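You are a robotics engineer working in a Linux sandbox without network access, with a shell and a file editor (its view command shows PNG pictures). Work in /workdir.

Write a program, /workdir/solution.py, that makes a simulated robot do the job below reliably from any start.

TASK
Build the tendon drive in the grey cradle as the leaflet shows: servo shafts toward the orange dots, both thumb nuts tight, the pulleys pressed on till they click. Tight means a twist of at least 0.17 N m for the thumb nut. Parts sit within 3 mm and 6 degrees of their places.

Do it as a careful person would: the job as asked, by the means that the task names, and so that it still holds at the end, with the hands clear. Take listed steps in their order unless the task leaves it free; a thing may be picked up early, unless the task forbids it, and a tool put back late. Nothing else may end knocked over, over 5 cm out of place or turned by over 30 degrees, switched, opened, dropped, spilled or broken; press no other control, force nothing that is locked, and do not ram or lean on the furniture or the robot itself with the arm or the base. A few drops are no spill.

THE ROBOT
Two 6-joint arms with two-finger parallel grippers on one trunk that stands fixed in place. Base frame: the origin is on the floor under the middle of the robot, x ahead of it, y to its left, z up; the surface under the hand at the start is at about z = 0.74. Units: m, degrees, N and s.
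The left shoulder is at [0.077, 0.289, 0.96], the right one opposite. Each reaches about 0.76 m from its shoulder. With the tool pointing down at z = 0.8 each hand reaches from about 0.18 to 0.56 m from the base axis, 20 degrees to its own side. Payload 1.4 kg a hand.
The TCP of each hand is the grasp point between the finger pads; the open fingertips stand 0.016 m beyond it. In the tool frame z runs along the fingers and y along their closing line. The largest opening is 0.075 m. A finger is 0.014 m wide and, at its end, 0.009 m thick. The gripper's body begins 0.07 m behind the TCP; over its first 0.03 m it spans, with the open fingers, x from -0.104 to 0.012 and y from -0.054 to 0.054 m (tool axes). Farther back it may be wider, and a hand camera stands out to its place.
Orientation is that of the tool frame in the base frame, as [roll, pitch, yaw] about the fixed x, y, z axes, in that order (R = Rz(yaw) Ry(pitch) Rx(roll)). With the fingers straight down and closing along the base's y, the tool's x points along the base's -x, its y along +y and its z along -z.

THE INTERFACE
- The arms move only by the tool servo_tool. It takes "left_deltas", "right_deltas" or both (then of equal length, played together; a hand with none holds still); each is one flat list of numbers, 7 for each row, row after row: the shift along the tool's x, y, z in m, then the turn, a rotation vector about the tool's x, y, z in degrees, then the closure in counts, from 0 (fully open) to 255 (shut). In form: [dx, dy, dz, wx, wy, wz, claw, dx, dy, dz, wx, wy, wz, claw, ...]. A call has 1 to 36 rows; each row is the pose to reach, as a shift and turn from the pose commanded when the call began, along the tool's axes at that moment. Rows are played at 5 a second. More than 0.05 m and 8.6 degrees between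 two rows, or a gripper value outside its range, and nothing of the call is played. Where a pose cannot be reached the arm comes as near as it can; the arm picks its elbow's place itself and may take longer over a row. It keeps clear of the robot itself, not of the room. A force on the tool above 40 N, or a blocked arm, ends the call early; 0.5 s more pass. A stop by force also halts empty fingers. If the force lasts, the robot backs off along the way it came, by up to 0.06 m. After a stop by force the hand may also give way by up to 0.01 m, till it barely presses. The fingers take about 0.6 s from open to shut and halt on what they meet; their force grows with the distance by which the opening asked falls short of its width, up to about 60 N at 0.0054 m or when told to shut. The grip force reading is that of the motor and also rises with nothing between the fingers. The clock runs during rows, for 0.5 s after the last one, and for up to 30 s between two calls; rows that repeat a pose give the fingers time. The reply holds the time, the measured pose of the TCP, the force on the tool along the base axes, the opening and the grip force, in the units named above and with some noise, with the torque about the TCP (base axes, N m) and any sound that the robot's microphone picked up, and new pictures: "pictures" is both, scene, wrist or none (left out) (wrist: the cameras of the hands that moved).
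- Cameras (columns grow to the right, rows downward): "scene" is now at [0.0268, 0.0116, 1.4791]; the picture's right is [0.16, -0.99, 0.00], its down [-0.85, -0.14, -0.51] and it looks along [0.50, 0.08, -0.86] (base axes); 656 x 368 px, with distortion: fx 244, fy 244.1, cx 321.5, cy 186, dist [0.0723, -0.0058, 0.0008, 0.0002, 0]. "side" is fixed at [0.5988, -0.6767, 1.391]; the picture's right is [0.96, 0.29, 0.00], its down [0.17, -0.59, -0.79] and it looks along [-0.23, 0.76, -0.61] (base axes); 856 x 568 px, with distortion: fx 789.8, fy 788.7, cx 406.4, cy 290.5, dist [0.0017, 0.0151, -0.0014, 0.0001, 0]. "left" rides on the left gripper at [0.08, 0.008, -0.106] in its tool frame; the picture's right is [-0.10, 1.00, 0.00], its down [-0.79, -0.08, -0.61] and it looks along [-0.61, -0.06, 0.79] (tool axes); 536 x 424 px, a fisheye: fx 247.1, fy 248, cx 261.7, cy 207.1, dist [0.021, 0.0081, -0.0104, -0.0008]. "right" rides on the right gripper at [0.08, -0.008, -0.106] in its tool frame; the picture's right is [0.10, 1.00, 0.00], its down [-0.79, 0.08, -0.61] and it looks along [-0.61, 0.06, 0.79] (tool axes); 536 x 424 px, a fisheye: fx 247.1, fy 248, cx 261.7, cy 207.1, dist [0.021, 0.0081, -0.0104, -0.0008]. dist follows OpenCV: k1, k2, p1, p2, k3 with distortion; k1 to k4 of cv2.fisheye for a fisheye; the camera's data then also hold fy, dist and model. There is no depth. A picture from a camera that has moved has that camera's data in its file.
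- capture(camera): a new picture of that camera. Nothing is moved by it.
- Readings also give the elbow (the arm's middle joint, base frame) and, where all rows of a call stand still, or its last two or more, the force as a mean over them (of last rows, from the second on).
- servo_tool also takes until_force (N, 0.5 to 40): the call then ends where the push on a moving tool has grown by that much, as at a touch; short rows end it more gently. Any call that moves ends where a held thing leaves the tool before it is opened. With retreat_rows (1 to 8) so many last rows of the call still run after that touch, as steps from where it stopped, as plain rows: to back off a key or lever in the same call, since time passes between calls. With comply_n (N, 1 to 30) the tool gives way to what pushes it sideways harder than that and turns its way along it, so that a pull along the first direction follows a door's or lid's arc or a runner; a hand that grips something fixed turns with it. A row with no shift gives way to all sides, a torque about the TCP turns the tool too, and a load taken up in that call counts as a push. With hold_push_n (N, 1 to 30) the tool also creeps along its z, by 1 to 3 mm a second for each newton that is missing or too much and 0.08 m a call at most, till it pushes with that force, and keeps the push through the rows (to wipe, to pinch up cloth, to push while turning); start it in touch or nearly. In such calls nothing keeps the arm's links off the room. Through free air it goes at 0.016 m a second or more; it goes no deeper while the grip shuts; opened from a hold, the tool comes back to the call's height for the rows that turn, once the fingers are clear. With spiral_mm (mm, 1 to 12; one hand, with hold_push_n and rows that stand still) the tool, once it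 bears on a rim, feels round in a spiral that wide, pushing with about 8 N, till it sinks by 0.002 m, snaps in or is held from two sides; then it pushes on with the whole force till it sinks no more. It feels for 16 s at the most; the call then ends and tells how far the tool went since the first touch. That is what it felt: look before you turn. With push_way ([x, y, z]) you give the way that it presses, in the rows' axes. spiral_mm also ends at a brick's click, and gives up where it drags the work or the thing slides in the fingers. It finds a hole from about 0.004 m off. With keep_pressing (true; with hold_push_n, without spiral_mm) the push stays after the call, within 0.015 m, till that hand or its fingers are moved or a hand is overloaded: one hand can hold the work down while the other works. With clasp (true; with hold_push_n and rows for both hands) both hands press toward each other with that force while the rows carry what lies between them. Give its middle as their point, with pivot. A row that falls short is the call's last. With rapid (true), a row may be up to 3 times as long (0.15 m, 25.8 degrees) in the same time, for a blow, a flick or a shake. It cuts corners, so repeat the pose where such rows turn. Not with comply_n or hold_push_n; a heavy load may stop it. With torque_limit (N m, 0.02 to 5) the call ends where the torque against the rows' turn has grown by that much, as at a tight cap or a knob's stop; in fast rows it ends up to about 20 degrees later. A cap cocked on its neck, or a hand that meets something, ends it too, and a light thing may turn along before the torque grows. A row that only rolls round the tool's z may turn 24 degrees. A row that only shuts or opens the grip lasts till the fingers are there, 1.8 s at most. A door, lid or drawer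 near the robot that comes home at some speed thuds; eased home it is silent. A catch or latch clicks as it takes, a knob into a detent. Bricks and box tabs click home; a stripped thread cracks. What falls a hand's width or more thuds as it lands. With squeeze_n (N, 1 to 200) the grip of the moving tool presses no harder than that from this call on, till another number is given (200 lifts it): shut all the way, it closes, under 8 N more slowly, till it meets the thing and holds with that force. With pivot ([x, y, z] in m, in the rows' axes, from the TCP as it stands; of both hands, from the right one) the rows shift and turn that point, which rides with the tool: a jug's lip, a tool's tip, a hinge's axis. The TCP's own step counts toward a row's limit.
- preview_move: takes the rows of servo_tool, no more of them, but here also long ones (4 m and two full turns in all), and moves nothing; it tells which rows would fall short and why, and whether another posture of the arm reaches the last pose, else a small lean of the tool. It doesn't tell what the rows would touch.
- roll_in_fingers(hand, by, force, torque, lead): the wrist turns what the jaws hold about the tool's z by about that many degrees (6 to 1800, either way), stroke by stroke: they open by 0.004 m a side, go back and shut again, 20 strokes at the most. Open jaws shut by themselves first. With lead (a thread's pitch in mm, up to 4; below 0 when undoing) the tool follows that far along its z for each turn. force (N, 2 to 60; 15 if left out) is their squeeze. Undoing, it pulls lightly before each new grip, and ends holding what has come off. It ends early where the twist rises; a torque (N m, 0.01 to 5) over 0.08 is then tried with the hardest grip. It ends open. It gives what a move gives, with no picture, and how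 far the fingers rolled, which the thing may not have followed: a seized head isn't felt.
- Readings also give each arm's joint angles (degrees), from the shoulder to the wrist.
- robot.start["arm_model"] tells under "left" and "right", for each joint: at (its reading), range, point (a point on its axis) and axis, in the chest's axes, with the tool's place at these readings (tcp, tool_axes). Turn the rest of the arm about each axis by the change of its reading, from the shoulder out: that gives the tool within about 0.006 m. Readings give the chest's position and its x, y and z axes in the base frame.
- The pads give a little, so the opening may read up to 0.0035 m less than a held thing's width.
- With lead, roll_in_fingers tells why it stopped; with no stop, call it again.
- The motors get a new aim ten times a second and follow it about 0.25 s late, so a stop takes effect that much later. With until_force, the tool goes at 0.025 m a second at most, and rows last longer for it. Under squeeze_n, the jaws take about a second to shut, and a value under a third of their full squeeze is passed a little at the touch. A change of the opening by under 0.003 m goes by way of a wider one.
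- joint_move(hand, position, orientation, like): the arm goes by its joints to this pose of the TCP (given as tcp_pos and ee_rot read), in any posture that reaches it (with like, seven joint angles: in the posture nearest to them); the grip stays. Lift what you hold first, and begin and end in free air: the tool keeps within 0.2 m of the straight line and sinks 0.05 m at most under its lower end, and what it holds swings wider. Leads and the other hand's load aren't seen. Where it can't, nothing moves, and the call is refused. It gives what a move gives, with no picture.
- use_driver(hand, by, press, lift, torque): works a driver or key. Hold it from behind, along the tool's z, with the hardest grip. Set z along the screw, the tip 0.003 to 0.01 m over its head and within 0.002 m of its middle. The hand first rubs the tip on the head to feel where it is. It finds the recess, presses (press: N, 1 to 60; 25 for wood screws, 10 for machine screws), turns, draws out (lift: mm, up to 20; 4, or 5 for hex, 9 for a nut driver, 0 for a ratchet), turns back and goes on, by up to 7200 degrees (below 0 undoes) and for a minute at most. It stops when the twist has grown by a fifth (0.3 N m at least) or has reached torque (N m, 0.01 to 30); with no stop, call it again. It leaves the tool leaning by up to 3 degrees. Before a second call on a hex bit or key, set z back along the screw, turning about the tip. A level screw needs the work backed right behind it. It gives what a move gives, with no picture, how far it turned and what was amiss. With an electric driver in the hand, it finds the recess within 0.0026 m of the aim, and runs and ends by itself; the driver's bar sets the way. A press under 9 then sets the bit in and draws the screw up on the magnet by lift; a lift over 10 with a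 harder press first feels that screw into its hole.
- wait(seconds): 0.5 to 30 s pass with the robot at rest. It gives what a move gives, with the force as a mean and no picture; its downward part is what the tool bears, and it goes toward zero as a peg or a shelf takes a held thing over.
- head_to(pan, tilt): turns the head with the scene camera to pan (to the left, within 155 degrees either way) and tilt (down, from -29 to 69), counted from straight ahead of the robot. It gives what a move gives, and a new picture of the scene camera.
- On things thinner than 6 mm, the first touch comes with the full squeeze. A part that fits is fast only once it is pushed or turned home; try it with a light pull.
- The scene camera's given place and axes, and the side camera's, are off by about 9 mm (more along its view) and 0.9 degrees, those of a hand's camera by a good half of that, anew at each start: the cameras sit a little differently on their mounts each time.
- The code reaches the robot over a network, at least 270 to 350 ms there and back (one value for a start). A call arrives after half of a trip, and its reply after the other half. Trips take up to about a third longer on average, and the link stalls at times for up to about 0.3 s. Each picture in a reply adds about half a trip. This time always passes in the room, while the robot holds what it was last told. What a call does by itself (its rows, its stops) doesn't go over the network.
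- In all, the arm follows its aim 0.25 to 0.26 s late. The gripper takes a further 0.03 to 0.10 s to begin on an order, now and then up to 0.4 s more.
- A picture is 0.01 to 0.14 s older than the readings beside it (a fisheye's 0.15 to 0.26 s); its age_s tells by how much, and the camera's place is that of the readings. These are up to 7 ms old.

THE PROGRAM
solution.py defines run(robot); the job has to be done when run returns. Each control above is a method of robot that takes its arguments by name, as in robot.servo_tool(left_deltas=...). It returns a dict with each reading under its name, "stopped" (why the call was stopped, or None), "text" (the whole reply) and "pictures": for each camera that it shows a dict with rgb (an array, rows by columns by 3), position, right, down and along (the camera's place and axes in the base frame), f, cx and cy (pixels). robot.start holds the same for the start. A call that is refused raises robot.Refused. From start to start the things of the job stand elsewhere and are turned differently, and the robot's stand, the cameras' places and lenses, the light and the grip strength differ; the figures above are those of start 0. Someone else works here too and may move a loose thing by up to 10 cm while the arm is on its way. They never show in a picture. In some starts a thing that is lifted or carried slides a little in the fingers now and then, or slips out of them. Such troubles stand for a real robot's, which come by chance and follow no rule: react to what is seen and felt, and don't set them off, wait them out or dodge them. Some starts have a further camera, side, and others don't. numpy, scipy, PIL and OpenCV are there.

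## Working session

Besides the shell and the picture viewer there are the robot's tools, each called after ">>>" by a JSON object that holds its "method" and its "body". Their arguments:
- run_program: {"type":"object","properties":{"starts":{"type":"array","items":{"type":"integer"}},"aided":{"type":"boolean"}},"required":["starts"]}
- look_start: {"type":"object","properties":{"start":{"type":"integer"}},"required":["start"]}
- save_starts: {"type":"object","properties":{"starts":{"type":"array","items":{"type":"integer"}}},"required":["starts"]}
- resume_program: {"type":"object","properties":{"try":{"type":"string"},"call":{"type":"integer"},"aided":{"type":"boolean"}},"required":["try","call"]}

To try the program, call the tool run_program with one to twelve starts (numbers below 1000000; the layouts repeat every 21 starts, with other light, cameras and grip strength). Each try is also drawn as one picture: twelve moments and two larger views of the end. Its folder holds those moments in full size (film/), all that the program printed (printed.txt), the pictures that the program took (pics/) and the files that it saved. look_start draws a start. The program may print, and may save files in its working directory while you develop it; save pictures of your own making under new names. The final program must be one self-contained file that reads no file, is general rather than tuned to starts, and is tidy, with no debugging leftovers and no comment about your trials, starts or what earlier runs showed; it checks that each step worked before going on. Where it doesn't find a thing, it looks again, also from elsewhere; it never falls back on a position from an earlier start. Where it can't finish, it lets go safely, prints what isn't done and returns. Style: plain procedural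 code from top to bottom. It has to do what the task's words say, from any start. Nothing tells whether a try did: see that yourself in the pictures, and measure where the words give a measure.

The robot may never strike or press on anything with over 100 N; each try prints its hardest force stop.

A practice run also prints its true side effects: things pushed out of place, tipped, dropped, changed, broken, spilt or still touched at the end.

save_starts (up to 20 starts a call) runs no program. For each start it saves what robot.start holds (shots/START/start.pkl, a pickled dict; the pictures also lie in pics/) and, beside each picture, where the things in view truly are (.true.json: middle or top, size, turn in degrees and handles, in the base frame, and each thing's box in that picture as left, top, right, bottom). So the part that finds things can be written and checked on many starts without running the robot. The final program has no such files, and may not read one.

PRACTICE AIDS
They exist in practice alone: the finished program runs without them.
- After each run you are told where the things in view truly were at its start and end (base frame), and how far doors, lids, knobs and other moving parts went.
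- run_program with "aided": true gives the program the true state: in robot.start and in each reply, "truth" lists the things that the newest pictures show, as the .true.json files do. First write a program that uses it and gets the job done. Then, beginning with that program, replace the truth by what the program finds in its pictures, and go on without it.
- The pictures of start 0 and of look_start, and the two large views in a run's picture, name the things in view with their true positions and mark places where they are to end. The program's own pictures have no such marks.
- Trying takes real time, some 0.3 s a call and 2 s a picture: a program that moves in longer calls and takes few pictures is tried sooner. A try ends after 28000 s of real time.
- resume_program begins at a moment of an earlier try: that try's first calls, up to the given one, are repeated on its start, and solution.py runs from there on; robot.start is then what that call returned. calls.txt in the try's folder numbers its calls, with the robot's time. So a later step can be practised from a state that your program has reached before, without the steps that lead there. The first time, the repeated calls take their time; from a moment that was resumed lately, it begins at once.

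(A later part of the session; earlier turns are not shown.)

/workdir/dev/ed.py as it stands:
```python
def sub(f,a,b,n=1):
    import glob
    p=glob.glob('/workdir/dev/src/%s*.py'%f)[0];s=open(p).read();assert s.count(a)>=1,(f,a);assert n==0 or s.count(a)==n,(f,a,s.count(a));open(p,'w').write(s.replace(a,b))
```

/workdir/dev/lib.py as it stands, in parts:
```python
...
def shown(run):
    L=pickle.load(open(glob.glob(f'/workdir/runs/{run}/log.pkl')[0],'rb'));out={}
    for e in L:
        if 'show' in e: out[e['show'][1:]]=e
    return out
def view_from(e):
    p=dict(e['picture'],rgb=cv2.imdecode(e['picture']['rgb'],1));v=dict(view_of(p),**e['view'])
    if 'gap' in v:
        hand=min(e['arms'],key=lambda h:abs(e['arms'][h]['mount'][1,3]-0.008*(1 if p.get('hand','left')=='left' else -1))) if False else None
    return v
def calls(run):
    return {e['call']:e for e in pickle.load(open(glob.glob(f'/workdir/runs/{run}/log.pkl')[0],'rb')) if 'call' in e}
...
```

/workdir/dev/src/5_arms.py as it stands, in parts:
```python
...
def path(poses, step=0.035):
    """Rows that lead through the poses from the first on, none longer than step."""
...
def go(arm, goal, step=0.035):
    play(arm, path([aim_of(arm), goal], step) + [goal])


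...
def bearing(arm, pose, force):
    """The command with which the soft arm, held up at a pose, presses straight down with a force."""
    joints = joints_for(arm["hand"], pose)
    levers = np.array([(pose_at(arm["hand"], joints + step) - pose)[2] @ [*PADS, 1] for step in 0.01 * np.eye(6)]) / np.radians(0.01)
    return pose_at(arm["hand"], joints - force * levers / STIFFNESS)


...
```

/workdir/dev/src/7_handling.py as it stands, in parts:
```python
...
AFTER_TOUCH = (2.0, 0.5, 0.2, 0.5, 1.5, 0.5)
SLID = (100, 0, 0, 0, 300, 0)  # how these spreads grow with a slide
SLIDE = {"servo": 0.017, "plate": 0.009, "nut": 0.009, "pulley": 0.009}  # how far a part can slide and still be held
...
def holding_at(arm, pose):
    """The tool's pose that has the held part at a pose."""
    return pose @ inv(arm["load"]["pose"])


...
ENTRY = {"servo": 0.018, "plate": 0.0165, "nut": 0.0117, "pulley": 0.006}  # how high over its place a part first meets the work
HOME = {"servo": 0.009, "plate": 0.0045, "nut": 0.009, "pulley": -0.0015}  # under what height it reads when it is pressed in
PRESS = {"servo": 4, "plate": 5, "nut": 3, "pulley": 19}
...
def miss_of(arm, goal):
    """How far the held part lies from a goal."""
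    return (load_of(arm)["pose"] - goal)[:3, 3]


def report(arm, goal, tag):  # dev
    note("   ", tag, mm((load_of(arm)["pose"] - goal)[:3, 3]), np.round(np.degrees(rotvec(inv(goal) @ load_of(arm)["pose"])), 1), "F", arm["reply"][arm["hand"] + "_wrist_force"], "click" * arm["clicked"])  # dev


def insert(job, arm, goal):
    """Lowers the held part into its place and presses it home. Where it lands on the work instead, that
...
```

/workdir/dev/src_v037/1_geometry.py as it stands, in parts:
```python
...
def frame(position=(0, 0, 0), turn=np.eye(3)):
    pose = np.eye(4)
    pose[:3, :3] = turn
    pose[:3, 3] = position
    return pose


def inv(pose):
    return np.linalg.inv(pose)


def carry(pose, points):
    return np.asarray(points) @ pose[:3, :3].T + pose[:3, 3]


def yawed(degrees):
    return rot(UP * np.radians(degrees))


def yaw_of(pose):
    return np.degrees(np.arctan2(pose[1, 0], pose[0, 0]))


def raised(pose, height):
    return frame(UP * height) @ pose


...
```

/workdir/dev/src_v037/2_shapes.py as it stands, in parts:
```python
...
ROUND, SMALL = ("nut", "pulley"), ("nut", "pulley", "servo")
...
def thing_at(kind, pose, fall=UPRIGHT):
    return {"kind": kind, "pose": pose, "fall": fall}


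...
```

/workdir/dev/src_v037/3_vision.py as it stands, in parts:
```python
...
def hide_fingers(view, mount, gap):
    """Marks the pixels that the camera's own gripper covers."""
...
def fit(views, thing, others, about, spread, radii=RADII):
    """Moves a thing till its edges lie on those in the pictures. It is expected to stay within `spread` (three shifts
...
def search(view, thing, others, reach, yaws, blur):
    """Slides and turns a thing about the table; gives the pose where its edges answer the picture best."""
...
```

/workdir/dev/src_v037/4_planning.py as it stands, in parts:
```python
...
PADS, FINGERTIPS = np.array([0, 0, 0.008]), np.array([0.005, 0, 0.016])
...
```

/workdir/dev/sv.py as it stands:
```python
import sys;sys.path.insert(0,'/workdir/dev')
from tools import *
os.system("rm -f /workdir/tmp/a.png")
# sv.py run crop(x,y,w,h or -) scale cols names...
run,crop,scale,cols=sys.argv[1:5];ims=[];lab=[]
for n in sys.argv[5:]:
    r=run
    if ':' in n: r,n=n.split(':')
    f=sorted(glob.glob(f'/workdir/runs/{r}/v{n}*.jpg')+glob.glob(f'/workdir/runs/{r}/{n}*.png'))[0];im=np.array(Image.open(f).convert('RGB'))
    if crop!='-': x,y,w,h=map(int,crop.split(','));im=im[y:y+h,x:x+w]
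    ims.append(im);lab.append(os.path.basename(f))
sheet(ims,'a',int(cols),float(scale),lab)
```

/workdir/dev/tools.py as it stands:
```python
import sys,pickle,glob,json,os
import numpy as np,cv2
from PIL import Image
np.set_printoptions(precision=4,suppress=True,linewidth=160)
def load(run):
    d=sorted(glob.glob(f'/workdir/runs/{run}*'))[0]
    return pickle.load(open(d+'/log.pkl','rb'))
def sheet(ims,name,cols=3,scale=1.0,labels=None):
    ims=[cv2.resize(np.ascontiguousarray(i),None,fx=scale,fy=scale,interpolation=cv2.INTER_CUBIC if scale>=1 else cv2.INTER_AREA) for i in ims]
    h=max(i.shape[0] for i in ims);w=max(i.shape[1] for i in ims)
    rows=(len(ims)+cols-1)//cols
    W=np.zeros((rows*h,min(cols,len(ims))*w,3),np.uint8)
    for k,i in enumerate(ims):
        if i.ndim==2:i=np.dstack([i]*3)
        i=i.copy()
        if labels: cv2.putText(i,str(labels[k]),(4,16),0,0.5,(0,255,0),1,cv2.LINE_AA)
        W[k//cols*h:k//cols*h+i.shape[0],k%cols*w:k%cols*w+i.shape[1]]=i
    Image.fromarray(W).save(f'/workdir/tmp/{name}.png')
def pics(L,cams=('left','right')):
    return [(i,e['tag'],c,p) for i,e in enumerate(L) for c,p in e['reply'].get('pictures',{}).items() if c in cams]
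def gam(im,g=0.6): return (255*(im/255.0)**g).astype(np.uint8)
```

```bash
cd /workdir; cat tmp/t70.py; python3 tmp/t70.py 037_start176 186 210 left 2>&1 | cut -c1-200; python3 dev/sv.py 037_start176 - 0.55 3 187_load 189_load 202_load 210_load 218_load 288_load
```

```text
import sys;sys.path.insert(0,'/workdir/dev')
from lib import *
import pickle
L=[e for e in pickle.load(open('/workdir/runs/%s/log.pkl'%sys.argv[1],'rb')) if 'call' in e]
a,b=int(sys.argv[2]),int(sys.argv[3]);h=sys.argv[4]
for e in L:
    if a<=e['call']<=b:
        r=e['reply'];d=np.array(e['words'].get(h+'_deltas',[0]*7)).reshape(-1,7)
        print(e['call'],r['time_s'],len(d),np.round(d[-1,:3]*1e3,1),np.round(d[-1,3:6],1),'pos',np.round(np.array(r[h+'_tcp_pos'])*1e3,1),'J',r[h+'_joint angles'],r[h+'_wrist_force'])
186 466.3 13 [161.8 -94.3  32. ] [-0.8 -0.6 -0.4] pos [534.8  15.4 842.4] J [20.9, 63.0, 0.0, 46.4, 64.5, 69.6, 111.4] [-3.4, 0.9, 0.2]
187 467.3 1 [-0. -0.  0.] [-0.  0.  0.] pos [534.8  15.4 842.4] J [20.9, 63.0, 0.0, 46.3, 64.5, 69.6, 111.4] [-2.8, 1.7, -0.6]
188 470.2 2 [-3.  -1.  14.3] [ 0.1 -3.7  0.2] pos [536.6  13.7 825.3] J [22.0, 66.3, 0.0, 42.4, 66.2, 73.4, 112.4] [-7.3, 3.3, -0.8]
189 471.2 1 [-0. -0.  0.] [-0. -0. -0.] pos [536.2  12.9 825.4] J [22.1, 66.3, 0.0, 42.4, 66.3, 73.4, 112.4] [-1.9, 0.7, -0.6]
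190 474.0 2 [-4.1  0.4  6.4] [0.3 0.1 0.6] pos [534.7  15.3 817.6] J [22.0, 66.2, 0.0, 44.2, 64.9, 73.5, 111.9] [-1.4, 0.4, 0.7]
191 475.2 2 [3.  0.1 0.4] [0.3 0.3 0.3] pos [536.2  12.8 817.7] J [22.2, 66.2, 0.0, 44.3, 64.1, 73.5, 111.9] [11.5, -5.3, -0.8]
192 476.5 2 [-3.3  3.4 -0.8] [-1.1 -0.3 -0.9] pos [532.7  15.7 817. ] J [22.0, 66.1, 0.0, 44.4, 65.2, 73.4, 112.1] [-3.0, 0.7, -0.6]
193 477.8 2 [ 2.2 -2.7  5. ] [0.5 0.2 0.8] pos [533.7  13.2 814.2] J [22.2, 66.3, 0.0, 44.9, 64.0, 73.4, 111.9] [-1.9, 1.3, -0.1]
194 479.0 2 [-1.8  0.5 -2.1] [-0.1 -0.4 -0.4] pos [533.4  14.9 815.1] J [22.1, 66.5, 0.0, 44.1, 65.0, 73.4, 111.8] [-0.5, 1.1, -0.5]
195 480.3 2 [ 1.8 -1.6 -2.4] [ 0.5  0.3 -0. ] pos [534.   14.9 815.5] J [22.0, 66.2, 0.0, 44.8, 64.2, 73.4, 111.9] [-2.1, 1.1, -0.9]
196 481.6 2 [-1.4  1.9  3.7] [-0.8 -0.2 -0.3] pos [532.9  15.1 813.3] J [22.0, 66.1, 0.0, 45.3, 64.1, 73.4, 111.9] [-1.6, 0.9, -1.4]
197 482.8 2 [-0.4 -0.3 -1.3] [ 0.3 -0.2  0.3] pos [533.5  15.2 815. ] J [22.1, 66.2, 0.0, 44.8, 64.5, 73.7, 111.9] [-1.5, 0.4, -1.4]
198 484.7 5 [-3.1  0.8 10.7] [-0.4  0.1 -0.3] pos [533.8  15.3 811.6] J [22.0, 66.0, 0.0, 46.0, 63.1, 73.5, 111.9] [10.5, -3.4, 1.9]
199 486.5 5 [-9.1  5.5  7.4] [-1.4 -2.3 -0.4] pos [533.6  15.3 810.7] J [22.1, 66.2, 0.0, 45.7, 63.4, 73.6, 111.9] [2.1, -1.0, 2.6]
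200 488.8 7 [-11.7   4.   25.4] [-1.2 -1.4 -0.4] pos [534.7  16.9 808.4] J [21.8, 66.2, 0.0, 46.2, 62.6, 73.5, 111.6] [-11.5, 4.1, 8.1]
201 490.9 6 [ 14.5  -5.3 -30.9] [1.8 2.1 0.7] pos [535.4  15.1 799.3] J [22.0, 67.5, 0.0, 45.8, 61.9, 73.7, 111.8] [0.8, 0.1, -1.3]
202 491.9 1 [-0. -0.  0.] [-0.  0.  0.] pos [535.5  15.1 799.4] J [22.0, 67.5, 0.0, 45.8, 61.9, 73.7, 111.8] [0.4, -0.7, -1.7]
203 494.3 2 [ 4.3 -4.3 -4.8] [1.  1.  0.4] pos [536.3  15.4 803.5] J [22.0, 67.3, 0.0, 45.2, 62.7, 73.7, 111.8] [-0.5, 0.0, -1.9]
204 495.6 2 [-0.3 -0.4  4.9] [0.4 1.8 0.5] pos [536.2  15.3 799. ] J [21.8, 66.8, 0.0, 47.7, 59.9, 73.0, 111.5] [2.9, -0.6, -1.0]
205 496.8 2 [ 4.2  1.6 -2. ] [-0.3  0.5  0.3] pos [535.8  13.8 799.7] J [21.9, 66.8, 0.0, 47.5, 60.2, 72.9, 111.6] [-0.8, 0.6, -1.5]
206 498.1 2 [-1.6 -1.6 -0.9] [ 0.4  0.1 -0.1] pos [536.2  13.2 802.6] J [21.8, 66.9, 0.0, 46.8, 60.7, 72.4, 111.3] [-7.9, 4.1, 0.1]
207 499.4 2 [-1.3  1.3  1.6] [-0.2 -0.1 -0.6] pos [536.4  15.  799.7] J [21.7, 66.6, 0.0, 48.0, 59.7, 72.4, 111.5] [2.9, -1.0, -0.8]
208 501.8 8 [-5.3  4.9 17.2] [-1.4 -0.5  0.2] pos [534.8  13.7 795.1] J [21.8, 66.6, 0.0, 49.3, 58.4, 72.4, 111.7] [-1.1, 0.3, 1.8]
209 503.5 4 [-9.5  2.   4.6] [-0.7 -2.4 -0.8] pos [535.5  15.5 794.5] J [21.7, 67.3, 0.0, 47.8, 59.7, 72.7, 111.6] [1.0, -0.2, 2.6]
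210 504.6 1 [-0. -0.  0.] [0. 0. 0.] pos [535.5  15.5 794.4] J [21.7, 67.3, 0.0, 47.8, 59.7, 72.7, 111.6] [1.0, -0.9, 1.6]
```

View /workdir/tmp/a.png

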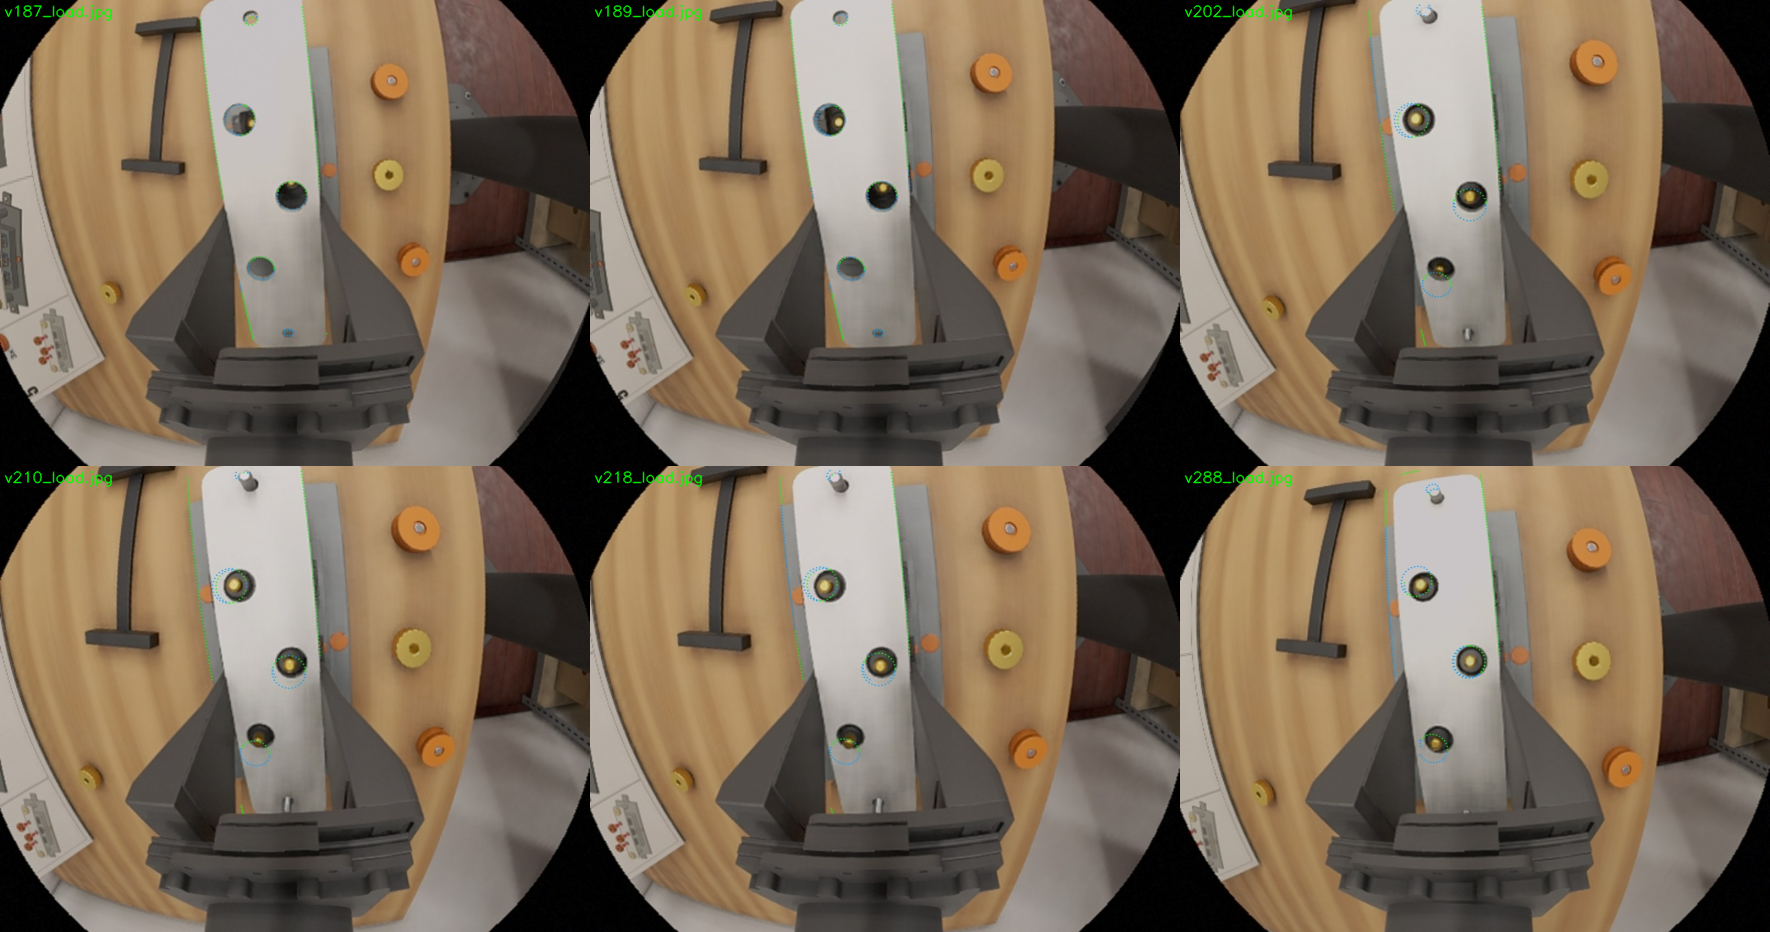

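```bash
cd /workdir; cat > tmp/t81.py <<'E'
import sys;sys.path.insert(0,'/workdir/dev')
from lib import *
import re
for f in sorted(glob.glob('/workdir/runs/03[0-7]_*/notes.txt')):
    run=f.split('/')[-2];N=open(f).read()
    if 'stuck' not in N: continue
    S=shown(run);C=calls(run)
    for name,e in S.items():
        if not name.endswith('_load'): continue
        c=C[int(name.split('_')[0])];hand='left' if 'left_deltas' in c['words'] else 'right'
        load=e['arms'][hand]['load']
        if not load or not load['touched'] or load['kind']=='pulley': continue
        v=view_from(e);hide_fingers(v,e['arms'][hand]['mount'],v['gap']);tool=v['pose']@inv(e['arms'][hand]['mount'])
        about = frame(carry(tool, PADS), yawed(yaw_of(tool[:, 1:]) - 90))
        slides=[0,ENTRY[load['kind']]]
        spreads = np.add(AFTER_TOUCH, np.outer(np.abs(slides), SLID))
        spreads[:, 4] *= 0.25 if load["kind"] in ROUND else 1
        fits = [fit([v], thing_at(load["kind"], raised(tool @ load["taken"], -slide)), e['others'], about, spread, (4, 3, 2, 2)) for slide, spread in zip(slides, spreads)]
        err=re.search(r'\n%d \d+s     load .*(ERR.*)'%c['call'],N)
        print(run,name,load['kind'],[round(x['share'],2) for x in fits],'IN' if fits[1]['share']-10*slides[1]>fits[0]['share'] else '',err and err.group(1)[:60])
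E
timeout 560 python3 tmp/t81.py > tmp/t81.txt; grep -c . tmp/t81.txt; grep " IN " tmp/t81.txt; grep -v " IN " tmp/t81.txt | awk '{gsub(/[\[\],]/,""); d=$5-$4; if (d>-0.1) print}' | head -30;  awk '{print $3}' tmp/t81.txt | sort | uniq -c
```

```text
206
037_start176 202_load plate [np.float64(0.47), np.float64(0.76)] IN ERR [ 1.7 -0.1 14.1] true [-1.   1.  47.5] tilt 1
037_start176 210_load plate [np.float64(0.58), np.float64(0.9)] IN ERR [ 1.6 -0.2 16.6] true [-1.   1.  43.5] tilt 1
037_start176 218_load plate [np.float64(0.47), np.float64(0.93)] IN ERR [ 0.8 -0.7 14.6] true [ 0.   0.  43.5] tilt 0
037_start176 226_load plate [np.float64(0.48), np.float64(0.9)] IN ERR [ 0.9 -0.3 15.2] true [ 0.   1.  43.5] tilt 0
037_start176 234_load plate [np.float64(0.6), np.float64(0.89)] IN ERR [ 1.1 -0.8 15.5] true [ 0.   0.  43.5] tilt 0
037_start176 242_load plate [np.float64(0.6), np.float64(0.87)] IN ERR [ 0.4 -0.3 15.1] true [ 0.   0.  43.5] tilt 1
037_start176 250_load plate [np.float64(0.57), np.float64(0.86)] IN ERR [ 1.8 -0.3 15.8] true [-1.   0.  44.5] tilt 1
037_start176 258_load plate [np.float64(0.5), np.float64(0.85)] IN ERR [ 1.  -0.2 14.2] true [ 0.   1.  44.5] tilt 2
037_start176 266_load plate [np.float64(0.59), np.float64(0.84)] IN ERR [ 0.9 -0.6 14.9] true [ 0.   0.  44.5] tilt 1
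037_start176 274_load plate [np.float64(0.58), np.float64(0.83)] IN ERR [ 0.8 -0.5 14.1] true [ 0.   0.  45.5] tilt 2
037_start176 283_load plate [np.float64(0.41), np.float64(0.79)] IN ERR [ 1.3 -0.7 13.8] true [-1.   1.  45.5] tilt 2
037_start176 288_load plate [np.float64(0.42), np.float64(0.79)] IN ERR [ 1.3 -0.3 13.4] true [-1.   0.  45.5] tilt 2
037_start176 292_load plate [np.float64(0.3), np.float64(0.73)] IN ERR [ 1.5  1.6 12.5] true [-95.  164.   42.5] tilt 2
030_start101 359_load nut np.float64(0.92) np.float64(0.33)  ERR  0.  -0.4  0.2 true  1.  87.  59.5 tilt 1
030_start101 365_load nut np.float64(0.91) np.float64(0.33)  ERR -0.2  0.3 -0.2 true -1.  86.  59.5 tilt 1
030_start101 373_load nut np.float64(0.88) np.float64(0.31)  ERR  0.5  0.9 -0.4 true  0.  83.  59.5 tilt 1
030_start102 124_load servo np.float64(0.6) np.float64(0.26)  ERR -2.5  0.6  1.9 true   0. -39.  22. tilt 0
030_start104 351_load nut np.float64(0.83) np.float64(0.27)  ERR -0.4  0.6  0.3 true  2.  85.  59.5 tilt 0
030_start104 359_load nut np.float64(0.86) np.float64(0.28)  ERR -0.1  1.3 -0.5 true  1.  83.  59.5 tilt 1
030_start104 367_load nut np.float64(0.86) np.float64(0.28)  ERR -0.2  1.2 -0.5 true -2.  83.  59.5 tilt 1
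030_start85 093_load servo np.float64(0.64) np.float64(0.18)  ERR -1.2  0.5  0.5 true -3. 38. 24. tilt 1
030_start85 253_load nut np.float64(0.83) np.float64(0.19)  ERR  0.5 -0.5  0.2 true   2.  -82.   59.5 tilt 1
030_start85 261_load nut np.float64(0.78) np.float64(0.2)  ERR  0.6 -0.  -0.  true  -3.  -86.   59.5 tilt 0
030_start86 049_load servo np.float64(0.33) np.float64(0.09)  ERR 0.4 0.2 0.7 true  3.  0. 24. tilt 1
030_start86 177_load plate np.float64(0.94) np.float64(0.04)  ERR 0.5 1.4 0.3 true  0.  -3.  59.5 tilt 1
030_start86 374_load nut np.float64(0.69) np.float64(0.19)  ERR -0.5  0.1  0.5 true -1.  85.  59.5 tilt 1
030_start87 048_load servo np.float64(0.61) np.float64(0.15)  ERR -0.7 -0.4  1.1 true -2.  3. 24. tilt 1
030_start90 349_load nut np.float64(0.94) np.float64(0.26)  ERR  0.1 -0.7  0.4 true  -2.  -84.   59.5 tilt 1
030_start91 047_load servo np.float64(0.37) np.float64(0.05)  ERR -1.5 -0.4  0.6 true  6.  2. 24. tilt 2
030_start91 234_load nut np.float64(0.88) np.float64(0.2)  ERR -0.   0.3  0.1 true  -1.  -87.   59.5 tilt 1
030_start91 404_load nut np.float64(0.8) np.float64(0.14)  ERR 0.7 0.6 0.1 true -3.  87.  59.5 tilt 1
030_start92 227_load nut np.float64(0.84) np.float64(0.28)  ERR -0.7 -1.   0.4 true  2.  87.  59.5 tilt 1
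030_start92 401_load nut np.float64(0.95) np.float64(0.23)  ERR  0.7 -0.1  0.3 true  -1.  -83.   59.5 tilt 1
030_start96 076_load servo np.float64(0.55) np.float64(0.31)  ERR -0.9 -0.4  0.5 true   3. -39.  24. tilt 0
030_start98 160_load servo np.float64(0.64) np.float64(0.22)  ERR -0.8 -0.6  0.7 true -3. 37. 24. tilt 0
030_start98 261_load nut np.float64(0.81) np.float64(0.34)  ERR  0.2 -0.4  0.2 true   2.  -87.   59.5 tilt 0
031_start104 132_load servo np.float64(0.67) np.float64(0.34)  ERR -0.8 -0.   1.5 true  -2. -39.  23. tilt 0
031_start104 385_load nut np.float64(0.77) np.float64(0.25)  ERR 0.6 0.7 1.  true  0.  84.  58.5 tilt 1
031_start105 401_load nut np.float64(0.81) np.float64(0.16)  ERR -0.6  0.2 -0.  true -3.  86.  59.5 tilt 1
031_start109 330_load nut np.float64(0.54) np.float64(0.24)  ERR  0.  -2.5  6.2 true  0.  85.  53.5 tilt 0
031_start109 338_load nut np.float64(0.53) np.float64(0.2)  ERR  0.1 -1.9  5.8 true  0.  85.  53.5 tilt 1
031_start109 346_load nut np.float64(0.57) np.float64(0.18)  ERR  0.1 -1.9  6.  true  0.  85.  53.5 tilt 1
031_start109 354_load nut np.float64(0.55) np.float64(0.19)  ERR  0.2 -1.8  5.8 true  0.  85.  53.5 tilt 1
    143 nut
     16 plate
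     47 servo
```

```bash
cd /workdir; sed -e "s/slides=\[0,ENTRY\[load\['kind'\]\]\]/slides=[0,0.006]/" -e "s/load\['kind'\]=='pulley'/load['kind']!='nut'/" -e "s/round(x\['share'\],2)/float(round(x['share'],2))/" tmp/t81.py > tmp/t82.py; timeout 560 python3 tmp/t82.py > tmp/t82.txt; grep " IN " tmp/t82.txt; echo; grep -v " IN " tmp/t82.txt | tr -d '[],' | awk '{d=$5-$4; if (d>-0.12 || $9>3) print}' | head -30
```

```text
031_start109 330_load nut [0.54, 0.72] IN ERR [ 0.  -2.5  6.2] true [ 0.  85.  53.5] tilt 0
031_start109 338_load nut [0.53, 0.76] IN ERR [ 0.1 -1.9  5.8] true [ 0.  85.  53.5] tilt 1
031_start109 346_load nut [0.57, 0.77] IN ERR [ 0.1 -1.9  6. ] true [ 0.  85.  53.5] tilt 1
031_start109 354_load nut [0.55, 0.78] IN ERR [ 0.2 -1.8  5.8] true [ 0.  85.  53.5] tilt 1
031_start109 362_load nut [0.53, 0.8] IN ERR [ 0.  -2.3  5.6] true [ 0.  85.  53.5] tilt 0
031_start109 370_load nut [0.54, 0.81] IN ERR [ 0.1 -1.7  5.4] true [ 0.  85.  53.5] tilt 0
035_start150 250_load nut [0.54, 0.77] IN ERR [ 0.2 -2.4  5.7] true [ 0.  85.  53.5] tilt 0
035_start150 258_load nut [0.56, 0.74] IN ERR [ 0.2 -3.2  6.2] true [ 0.  86.  53.5] tilt 1
035_start150 266_load nut [0.56, 0.78] IN ERR [ 0.1 -2.9  5.5] true [ 0.  86.  53.5] tilt 0
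035_start150 366_load nut [0.56, 0.71] IN ERR [ 0.3 -2.5  5.8] true [ 0.  85.  53.5] tilt 0
036_start171 245_load nut [0.56, 0.84] IN None
036_start171 253_load nut [0.58, 0.84] IN None
036_start171 281_load nut [0.59, 0.83] IN None
036_start171 289_load nut [0.59, 0.86] IN None

030_start98 261_load nut 0.81 0.74  ERR  0.2 -0.4  0.2 true   2.  -87.   59.5 tilt 0
035_start150 274_load nut 0.52 0.19  ERR -0.2 -1.6  3.3 true -1.  95.  56.5 tilt 0
036_start172 217_load nut 0.71 0.74  None
036_start184 207_load nut 0.73 0.66  None
037_start104 198_load nut 0.76 0.72  ERR 0.3 0.1 0.1 true   2.  -82.   59.5 tilt 1
037_start167 493_load nut 0.24 0.28  ERR -0.4 -7.9  1.7 true  1.  93.  58.5 tilt 9
037_start167 498_load nut 0.23 0.12  ERR -0.4 -6.   0.3 true  0.  90.  58.5 tilt 9
037_start167 503_load nut 0.23 0.14  ERR  0.3 -6.5  0.4 true  0.  90.  58.5 tilt 9
037_start167 510_load nut 0.26 0.27  ERR -0.1 -6.6  0.4 true  0.  93.  58.5 tilt 9
037_start167 516_load nut 0.22 0.27  ERR  0.1 -6.4  0.9 true  0.  89.  58.5 tilt 9
037_start167 524_load nut 0.22 0.13  ERR  0.1 -6.2  0.8 true -1.  90.  58.5 tilt 10
037_start167 531_load nut 0.22 0.12  ERR  0.4 -6.4  0.5 true  0.  91.  58.5 tilt 10
037_start167 539_load nut 0.22 0.27  ERR  0.  -7.4  1.  true  0.  95.  58.5 tilt 9
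```

```bash
cd /workdir; python3 - <<'E'
import sys;sys.path.insert(0,'/workdir/dev')
from ed import sub
sub('7','''    slides = [0, *[ENTRY["pulley"]] * (load["kind"] == "pulley")] if load["touched"] else [0, -0.004, *np.arange(0.004, SLIDE[load["kind"]], 0.004)]
''','''    slides = [0, SINK[load["kind"]]] if load["touched"] else [0, -0.004, *np.arange(0.004, SLIDE[load["kind"]], 0.004)]
''')
sub('7','''    """Fits the held part in a picture. Till it has touched the work, it may have slid in the fingers."""''',
'''    """Fits the held part in a picture. It may have slid in the fingers; once it has touched the work, it is on that or in it."""''')
sub('7','''  # how far a part can slide and still be held
''','''  # how far a part can slide and still be held
SINK = {"servo": 0.018, "plate": 0.0165, "nut": 0.006, "pulley": 0.006}  # how far it sinks when it enters its place
''')
sub('7','''        if entered or kind == "pulley":
            go(arm, bearing(arm, holding_at(arm, aim), PRESS[kind] - 3 * (not entered)), 0.005)
            report(arm, goal, "pressed")  # dev
            if miss_of(arm, goal)[2] < HOME[kind] and np.linalg.norm(miss_of(arm, aim)[:2]) < 0.005 or kind == "pulley" and arm["clicked"]:
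                return
            go(arm, bearing(arm, holding_at(arm, raised(aim, entry)), 2), 0.008)
''','''        pushes = [(aim, PRESS[kind] - 3 * (not entered)), (raised(aim, entry), 2)]  # a part that jams may slide in as the push eases
        for pose, force in pushes if entered or kind == "pulley" else ():
            go(arm, bearing(arm, holding_at(arm, pose), force), 0.005)
            report(arm, goal, "pressed")  # dev
            if miss_of(arm, goal)[2] < HOME[kind] and np.linalg.norm(miss_of(arm, aim)[:2]) < 0.005 or kind == "pulley" and arm["clicked"]:
                return
''')
E
sed -n '/^459 /,/^663 /p' runs/037_start167/notes.txt | grep -v "settled\|work\|stroke" | cut -c1-175 | head -70; python3 dev/sv.py 037_start167 380,330,320,260 1.3 4 $(ls runs/037_start167 | grep -E "^v(4[6-9]|5[0-5])" | sed 's/^v//; s/.jpg//' | head -16)
```

```text
459 1054s SETBACK the nut is not where it was
464 1064s CHECKPOINT nut
465 1066s survey [('re', 585.0, 114.0, 0), ('pu', 383.0, -47.0, 0.81), ('pu', 330.0, 50.0, 0.69), ('pu', 325.0, 196.0, 0.59), ('nu', 359.0, 151.0, 1.0)]
465 1066s MOVE nut [359. 151.] 0 left tilt 10 width 24.4 -> 1 [428. 192.] 91 cost 5.2
467 1074s     lies [0.94] -0.02
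467 1074s   inspect 0.94 [-0.3 -1.   0. ] 0 (0, 0, 0)
467 1074s MOVE nut [358. 150.] 0 left tilt 10 width 24.4 -> 1 [428. 192.] 91 cost 5.2
469 1079s   sight 0.92 [0.2 0.  0. ] ERR [-0.9  0.4  0.5] true [-69.   44.   -0.5] tilt 0
473 1086s     table 7.9 [-2.5, -0.1, 9.6]
475 1088s   sight 0.27 0.4 [-3.3  1.2 -0. ] [-0.4  0.4 -0. ] ERR [-5.7  1.7  0.5] true [-69.   44.   -0.5] tilt 0
477 1092s   gripped 23.3 24.4 30.2 [ 0.7  0.5 -0.1]
478 1094s CHECKPOINT held
480 1099s     load [0.52, 0.28, 0.68, 0.2] [ 0.8  0.2 -1.8] [0.  0.7 0. ] gap 23.3 ERR [-0.2 -5.5  6.4] true [ 0.  87.  77.5] tilt 0
482 1103s     load [0.47, 0.46, 0.5, 0.18] [0.3 0.2 1.4] [-0.  -0.1 -0. ] gap 23.3 ERR [-0.3 -6.1  9.7] true [ 0.  91.  59.5] tilt 1
490 1114s     lined [ 0.5 -0.2 19.7] [-0.2  0.1  0. ] F [1.0, -0.4, 2.6] 
492 1117s     landed [ 0.6  0.3 18.9] [-0.3  0.1 -0.1] F [0.4, 0.5, 6.9] 
493 1118s     load [0.24] [-1.9  0.2 -0. ] [-0.  0. -0.] gap 23.1 ERR [-0.4 -7.9  1.7] true [ 1.  93.  58.5] tilt 9
493 1118s     stuck [ 0.8  1.9 12.7] [-0.3  0.1  0. ] F [0.9, 0.2, 7.2] 
495 1122s     lined [-0.3 -1.  15. ] [-0.1  0.1 -0.1] F [0.7, 0.9, 0.6] 
497 1126s     landed [-0.9 -0.5 13.4] [ 0.1 -0.  -0. ] F [-1.2, 0.4, 3.0] 
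498 1127s     load [0.23] [-0.5  0.1 -0. ] [ 0.  0. -0.] gap 23.1 ERR [-0.4 -6.   0.3] true [ 0.  90.  58.5] tilt 9
498 1127s     stuck [-0.3 -0.5 11.3] [-0. -0. -0.] F [-0.3, 0.2, 3.8] 
500 1130s     lined [ 0.   0.1 15.5] [-0.   0.1  0.1] F [0.9, -0.4, -1.5] 
502 1134s     landed [ 0.1 -1.1 11.6] [-0.1  0.  -0.3] F [1.2, 0.0, 4.1] 
503 1135s     load [0.23] [-0.6  0.1 -0. ] [ 0.  0. -0.] gap 23.1 ERR [ 0.3 -6.5  0.4] true [ 0.  90.  58.5] tilt 9
503 1135s     stuck [ 0.5 -0.8 11.4] [-0.1 -0.  -0.2] F [0.9, 0.4, 3.4] 
507 1142s     lined [-1.2  2.2 15.5] [ 0.2 -0.1 -0.2] F [1.7, -0.1, 0.0] 
509 1145s     landed [-0.   2.6 11.3] [-0.2  0.1 -0.1] F [1.6, -1.1, 3.7] 
510 1146s     load [0.26] [-0.9  0.1 -0. ] [ 0.  0. -0.] gap 23.1 ERR [-0.1 -6.6  0.4] true [ 0.  93.  58.5] tilt 9
510 1146s     stuck [ 0.1  2.3 11.4] [-0.2  0.1 -0.1] F [2.1, -0.7, 2.7] 
513 1151s     lined [-0.  -1.9 15.3] [-0.  -0.1  0.3] F [-1.8, 0.9, -0.6] 
515 1155s     landed [ 0.3 -1.5 11.5] [-0.2 -0.  -0. ] F [0.0, 0.5, 2.3] 
516 1156s     load [0.22] [-1.   0.2 -0. ] [ 0.  0. -0.] gap 23.1 ERR [ 0.1 -6.4  0.9] true [ 0.  89.  58.5] tilt 9
516 1156s     stuck [ 0.3 -1.4 11.9] [-0.2 -0.   0. ] F [-1.1, 0.6, 3.0] 
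521 1163s     lined [ 0.7 -1.4 16.3] [-0.4 -0.   0. ] F [0.8, 0.4, -1.0] 
523 1167s     landed [-0.8 -0.1 11.9] [-0.3  0.1  0. ] F [1.7, -0.7, 3.1] 
524 1168s     load [0.22] [-0.9  0.2 -0. ] [ 0.  0. -0.] gap 23.1 ERR [ 0.1 -6.2  0.8] true [-1.  90.  58.5] tilt 10
524 1168s     stuck [-0.7 -0.3 11.8] [-0.3  0.1  0. ] F [1.2, -1.7, 2.9] 
528 1174s     lined [ 0.8 -0.1 16.3] [-0.3  0.  -0.1] F [1.8, 0.4, -0.5] 
530 1178s     landed [ 0.6  0.5 11.9] [-0.1  0.   0.2] F [-1.5, 0.4, 1.5] 
531 1179s     load [0.22] [-0.7  0.1 -0. ] [ 0.  0. -0.] gap 23.1 ERR [ 0.4 -6.4  0.5] true [ 0.  91.  58.5] tilt 10
531 1179s     stuck [ 0.6  0.4 11.5] [-0.1  0.   0.1] F [-1.3, 1.7, 1.8] 
536 1186s     lined [-1.1  4.6 16.1] [ 0.3 -0.1 -0. ] F [0.2, -0.4, -0.8] 
538 1190s     landed [-0.8  3.5 10.6] [ 0.1 -0.2 -0. ] F [-6.9, 2.2, 2.9] 
539 1191s     load [0.22] [-1.6  0.1 -0. ] [ 0.  0. -0.] gap 23.1 ERR [ 0.  -7.4  1. ] true [ 0.  95.  58.5] tilt 9
539 1191s     stuck [ 0.1  4.2 12. ] [ 0.1 -0.   0.1] F [-1.8, 1.0, 2.0] 
544 1198s     lined [-1.1 -3.1 14.8] [ 0.3 -0.1 -0.1] F [0.4, -0.1, -1.1] 
546 1202s     landed [ 0.  -4.9  8.7] [-0.   0.2  0. ] F [0.1, 0.0, 1.0] 
547 1204s     pressed [ 0.7 -5.7  6.8] [-0.2  0.4 -0. ] F [-0.2, 0.4, 8.5] 
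554 1214s     twists [0.05, 0.08, 0.08, 0.03, -0.04, 0.08, 0.0] 23.1 23.1 [-1.5 -3.3 25.8] 
629 1353s     SHORT 2.5 140.6 ['stopped in row 2 (left hand): the torque grew by the amount asked; the commanded pose is now the measured one']
646 1377s     twists [0.15, 0.16, 0.13, 0.09, 0.13, 0.04, 0.14, 0.08, 0.07, 0.14, 0.13, 0.12] 23.6 23.0 [ 2.1 -0.2 12.2] -15
651 1384s     SHORT 2.5 143.8 ['stopped in row 2 (left hand): the torque grew by the amount asked; the commanded pose is now the measured one']
660 1396s     twists [0.28, 0.3, 0.34, 0.38] 23.0 23.0 [ 1.2  0.6 11.7] -31
```

View /workdir/tmp/a.png

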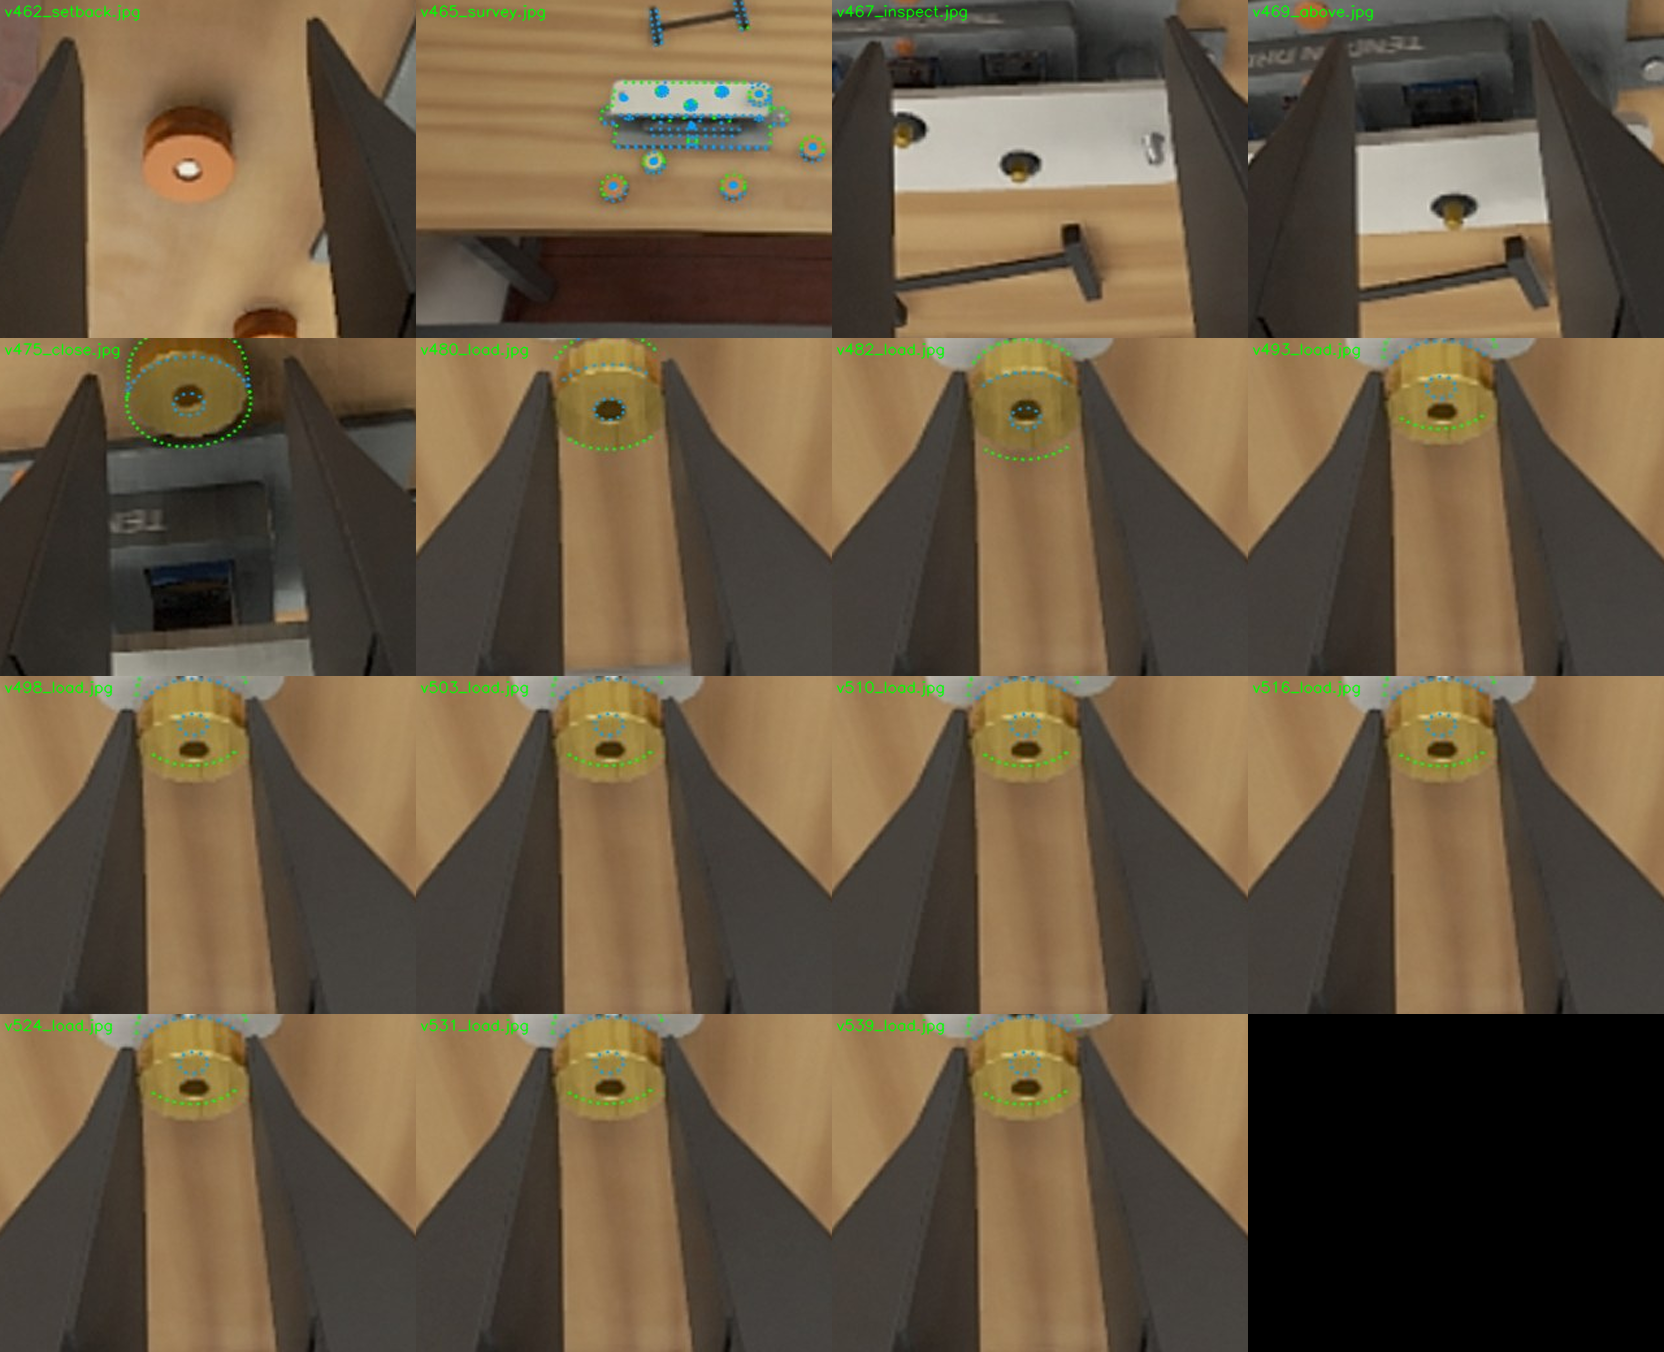

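```bash
cd /workdir; cat > tmp/t83.py <<'E'
import glob,re,numpy as np
rows=[]
for f in sorted(glob.glob('/workdir/runs/03[0-7]_*/notes.txt')):
    L=open(f).read().split('\n');mv=None
    for i,l in enumerate(L):
        if ' MOVE ' in l: mv=l
        m=re.search(r'  table (\S+) (.*)',l)
        if m:
            s=re.search(r'sight (\S+) (\S+) (\[.*?\]) (\[.*?\])',L[i+1])
            rows.append((float(m.group(1)),f.split('/')[-2],l.split()[0],' '.join(mv.split()[3:12]),m.group(2),s and s.groups()))
v=np.array([r[0] for r in rows]);print(len(v),np.percentile(v,[0,1,5,25,50,75,95,99,100]))
for r in sorted(rows,key=lambda r:-r[0])[:16]: print(*r)
print()
for r in sorted([r for r in rows if r[5]],key=lambda r:float(r[5][1]))[:14]: print(*r)
E
python3 tmp/t83.py; python3 dev/sv.py 037_start167 - 0.6 3 469 475
```

```text
448 [-3.6   -3.006 -2.1   -1.1   -0.4    0.9    3.6    7.653 14.7  ]
14.7 033_start145 241 plate [281. 25.] -1 left tilt -0/20/r0/s0 width 46.8 [0.3, 1.5, 12.1] None
8.6 032_start126 180 plate [381. -49.] -1 right tilt -9/-30/r-9/s0 width 46.8 [-3.0, -1.3, 7.4] ('0.48', '0.38', '[ 0.9  0.2 -0. ]', '[ 0.4  0.2 -0.2]')
8.2 031_start118 392 nut [ 290. -191.] 0 left tilt 25 width [3.6, -6.9, 5.1] None
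7.9 037_start167 473 nut [358. 150.] 0 left tilt 10 width 24.4 [-2.5, -0.1, 9.6] ('0.27', '0.4', '[-3.3  1.2 -0. ]', '[-0.4  0.4 -0. ]')
7.7 031_start118 358 nut [ 290. -191.] 0 left tilt 20 width [-1.6, 1.6, 6.9] None
7.6 031_start118 376 nut [ 290. -191.] 0 left tilt 20 width [-0.3, 2.2, 6.7] None
7.4 031_start118 433 nut [ 272. -185.] 0 left tilt -0 width [1.1, -1.1, 6.3] None
7.0 031_start118 407 nut [ 290. -191.] 0 left tilt -0 width [0.8, -0.9, 7.3] None
6.6 030_start96 186 plate [607. 295.] 149 left tilt -20/10/r0/s0 width 46.8 [-0.1, 0.3, 5.9] None
6.5 036_start186 319 nut [419. -82.] 0 left tilt -0 width 24.4 [1.9, -2.1, 4.8] ('0.53', '0.67', '[ 0.6 -0.1 -0. ]', '[ 0.5 -0.1 -0. ]')
6.3 032_start129 500 plate [430. -8.] 5 left tilt -0/84/r5/s0 width 46.8 [2.7, -2.4, 5.6] ('0.42', '0.47', '[ 2.  -0.9 -0. ]', '[ 1.3 -0.8 -0.3]')
6.2 035_start157 502 pulley [ 399. -151.] 0 left tilt 25 width [6.1, -5.8, 5.1] ('0.57', '0.66', '[ 0.1  0.6 -0. ]', '[ 0.1  0.1 -0.1]')
5.7 031_start115 622 pulley [ 400. -150.] -1 left tilt 25 width [4.8, -6.5, 4.7] ('0.67', '0.58', '[1.7 0.3 0. ]', '[0.2 0.1 0.1]')
5.1 032_start137 89 servo(-90,0,0) [414. 60.] 25 left tilt 10e width 54.0 [-0.5, -0.4, 6.8] ('0.4', '0.45', '[-0.4  1.1 -0. ]', '[-0.1  0.3 -0.1]')
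4.7 032_start129 476 plate [432. -7.] 2 right tilt -2/-84/r-7/s0 width 46.8 [-1.9, -0.9, 6.3] ('0.48', '0.64', '[-0.8  3.  -0.1]', '[-0.4  0.6 -0.2]')
4.4 035_start157 164 nut [380. -90.] 0 left tilt -0 width 24.4 [0.1, -0.3, 4.8] ('0.6', '0.53', '[-0.9 -0.9 -0. ]', '[-0.5 -0.5 -0.1]')

1.0 033_start137 325 servo(-90,0,0) [377. 139.] 163 left tilt -17e width 54.0 [-1.4, 0.6, 4.6] ('0.3', '0.36', '[ 0.4 -0.9  0. ]', '[ 0.5 -0.3  0. ]')
8.6 032_start126 180 plate [381. -49.] -1 right tilt -9/-30/r-9/s0 width 46.8 [-3.0, -1.3, 7.4] ('0.48', '0.38', '[ 0.9  0.2 -0. ]', '[ 0.4  0.2 -0.2]')
-0.0 032_start129 63 servo(0,-156,0) [402. 49.] 176 left tilt 37 width 19.4 [-0.2, 1.8, 3.7] ('0.21', '0.38', '[-4.8  3.9 -0.2]', '[-0.   0.4  0. ]')
0.0 035_start147 180 plate [ 540. -247.] -57 right tilt 10/-20/r0/s0 width [2.2, 0.2, 5.1] ('0.78', '0.38', '[ 0.7  2.5 -0.4]', '[ 0.4  1.7 -0.2]')
0.1 033_start137 70 servo(90,0,0) [338. 169.] 112 left tilt -17e width 54.0 [0.7, -0.8, 3.2] ('0.32', '0.39', '[-0.  -0.5 -0. ]', '[ 0.  -0.1 -0. ]')
-1.7 032_start146 178 nut [ 548. -145.] 0 right tilt 5 width [10.6, 1.7, 2.6] ('0.53', '0.4', '[-0.1  2.1 -0. ]', '[-0.2  1.  -0.2]')
-1.2 036_start171 725 pulley [ 383. -251.] -50 right tilt -0 width [0.2, -0.5, 2.0] ('0.56', '0.4', '[ 0.4  2.  -0. ]', '[-0.1  1.  -0.1]')
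7.9 037_start167 473 nut [358. 150.] 0 left tilt 10 width 24.4 [-2.5, -0.1, 9.6] ('0.27', '0.4', '[-3.3  1.2 -0. ]', '[-0.4  0.4 -0. ]')
-0.8 036_start168 219 nut [ 382. -168.] 0 right tilt -0 width [1.8, 0.2, 3.2] ('0.2', '0.41', '[ 0.1  1.3 -0. ]', '[ 0.   0.3 -0. ]')
-1.9 031_start110 202 nut [ 391. -161.] 0 right tilt -0 width [-4.8, -1.2, 3.7] ('0.34', '0.42', '[ 0.2  1.4 -0. ]', '[ 0.1  0.6 -0.1]')
-0.2 032_start139 59 servo(90,0,0) [399. 205.] 30 left tilt 55e width 54.0 [1.6, 0.0, 1.6] ('0.47', '0.42', '[-1.5  1.  -0.5]', '[-0.4  1.  -0.6]')
2.6 035_start153 217 nut [ 337. -131.] 0 left tilt -0 width [-0.6, -1.5, 4.4] ('0.4', '0.42', '[-1.4  0.5 -0. ]', '[-0.5  0.2 -0. ]')
-0.9 035_start159 339 nut [617. 233.] 0 left tilt 25 width 24.4 [3.3, 0.2, 4.4] ('0.61', '0.42', '[-0.4 -2.1  0. ]', '[-0.  -0.4  0. ]')
0.8 030_start102 179 nut [295. 126.] 0 left tilt -0 width 24.4 [-1.1, 1.3, 5.1] ('0.25', '0.43', '[-0.5 -0.8  0. ]', '[-0.2 -0.4  0. ]')
```

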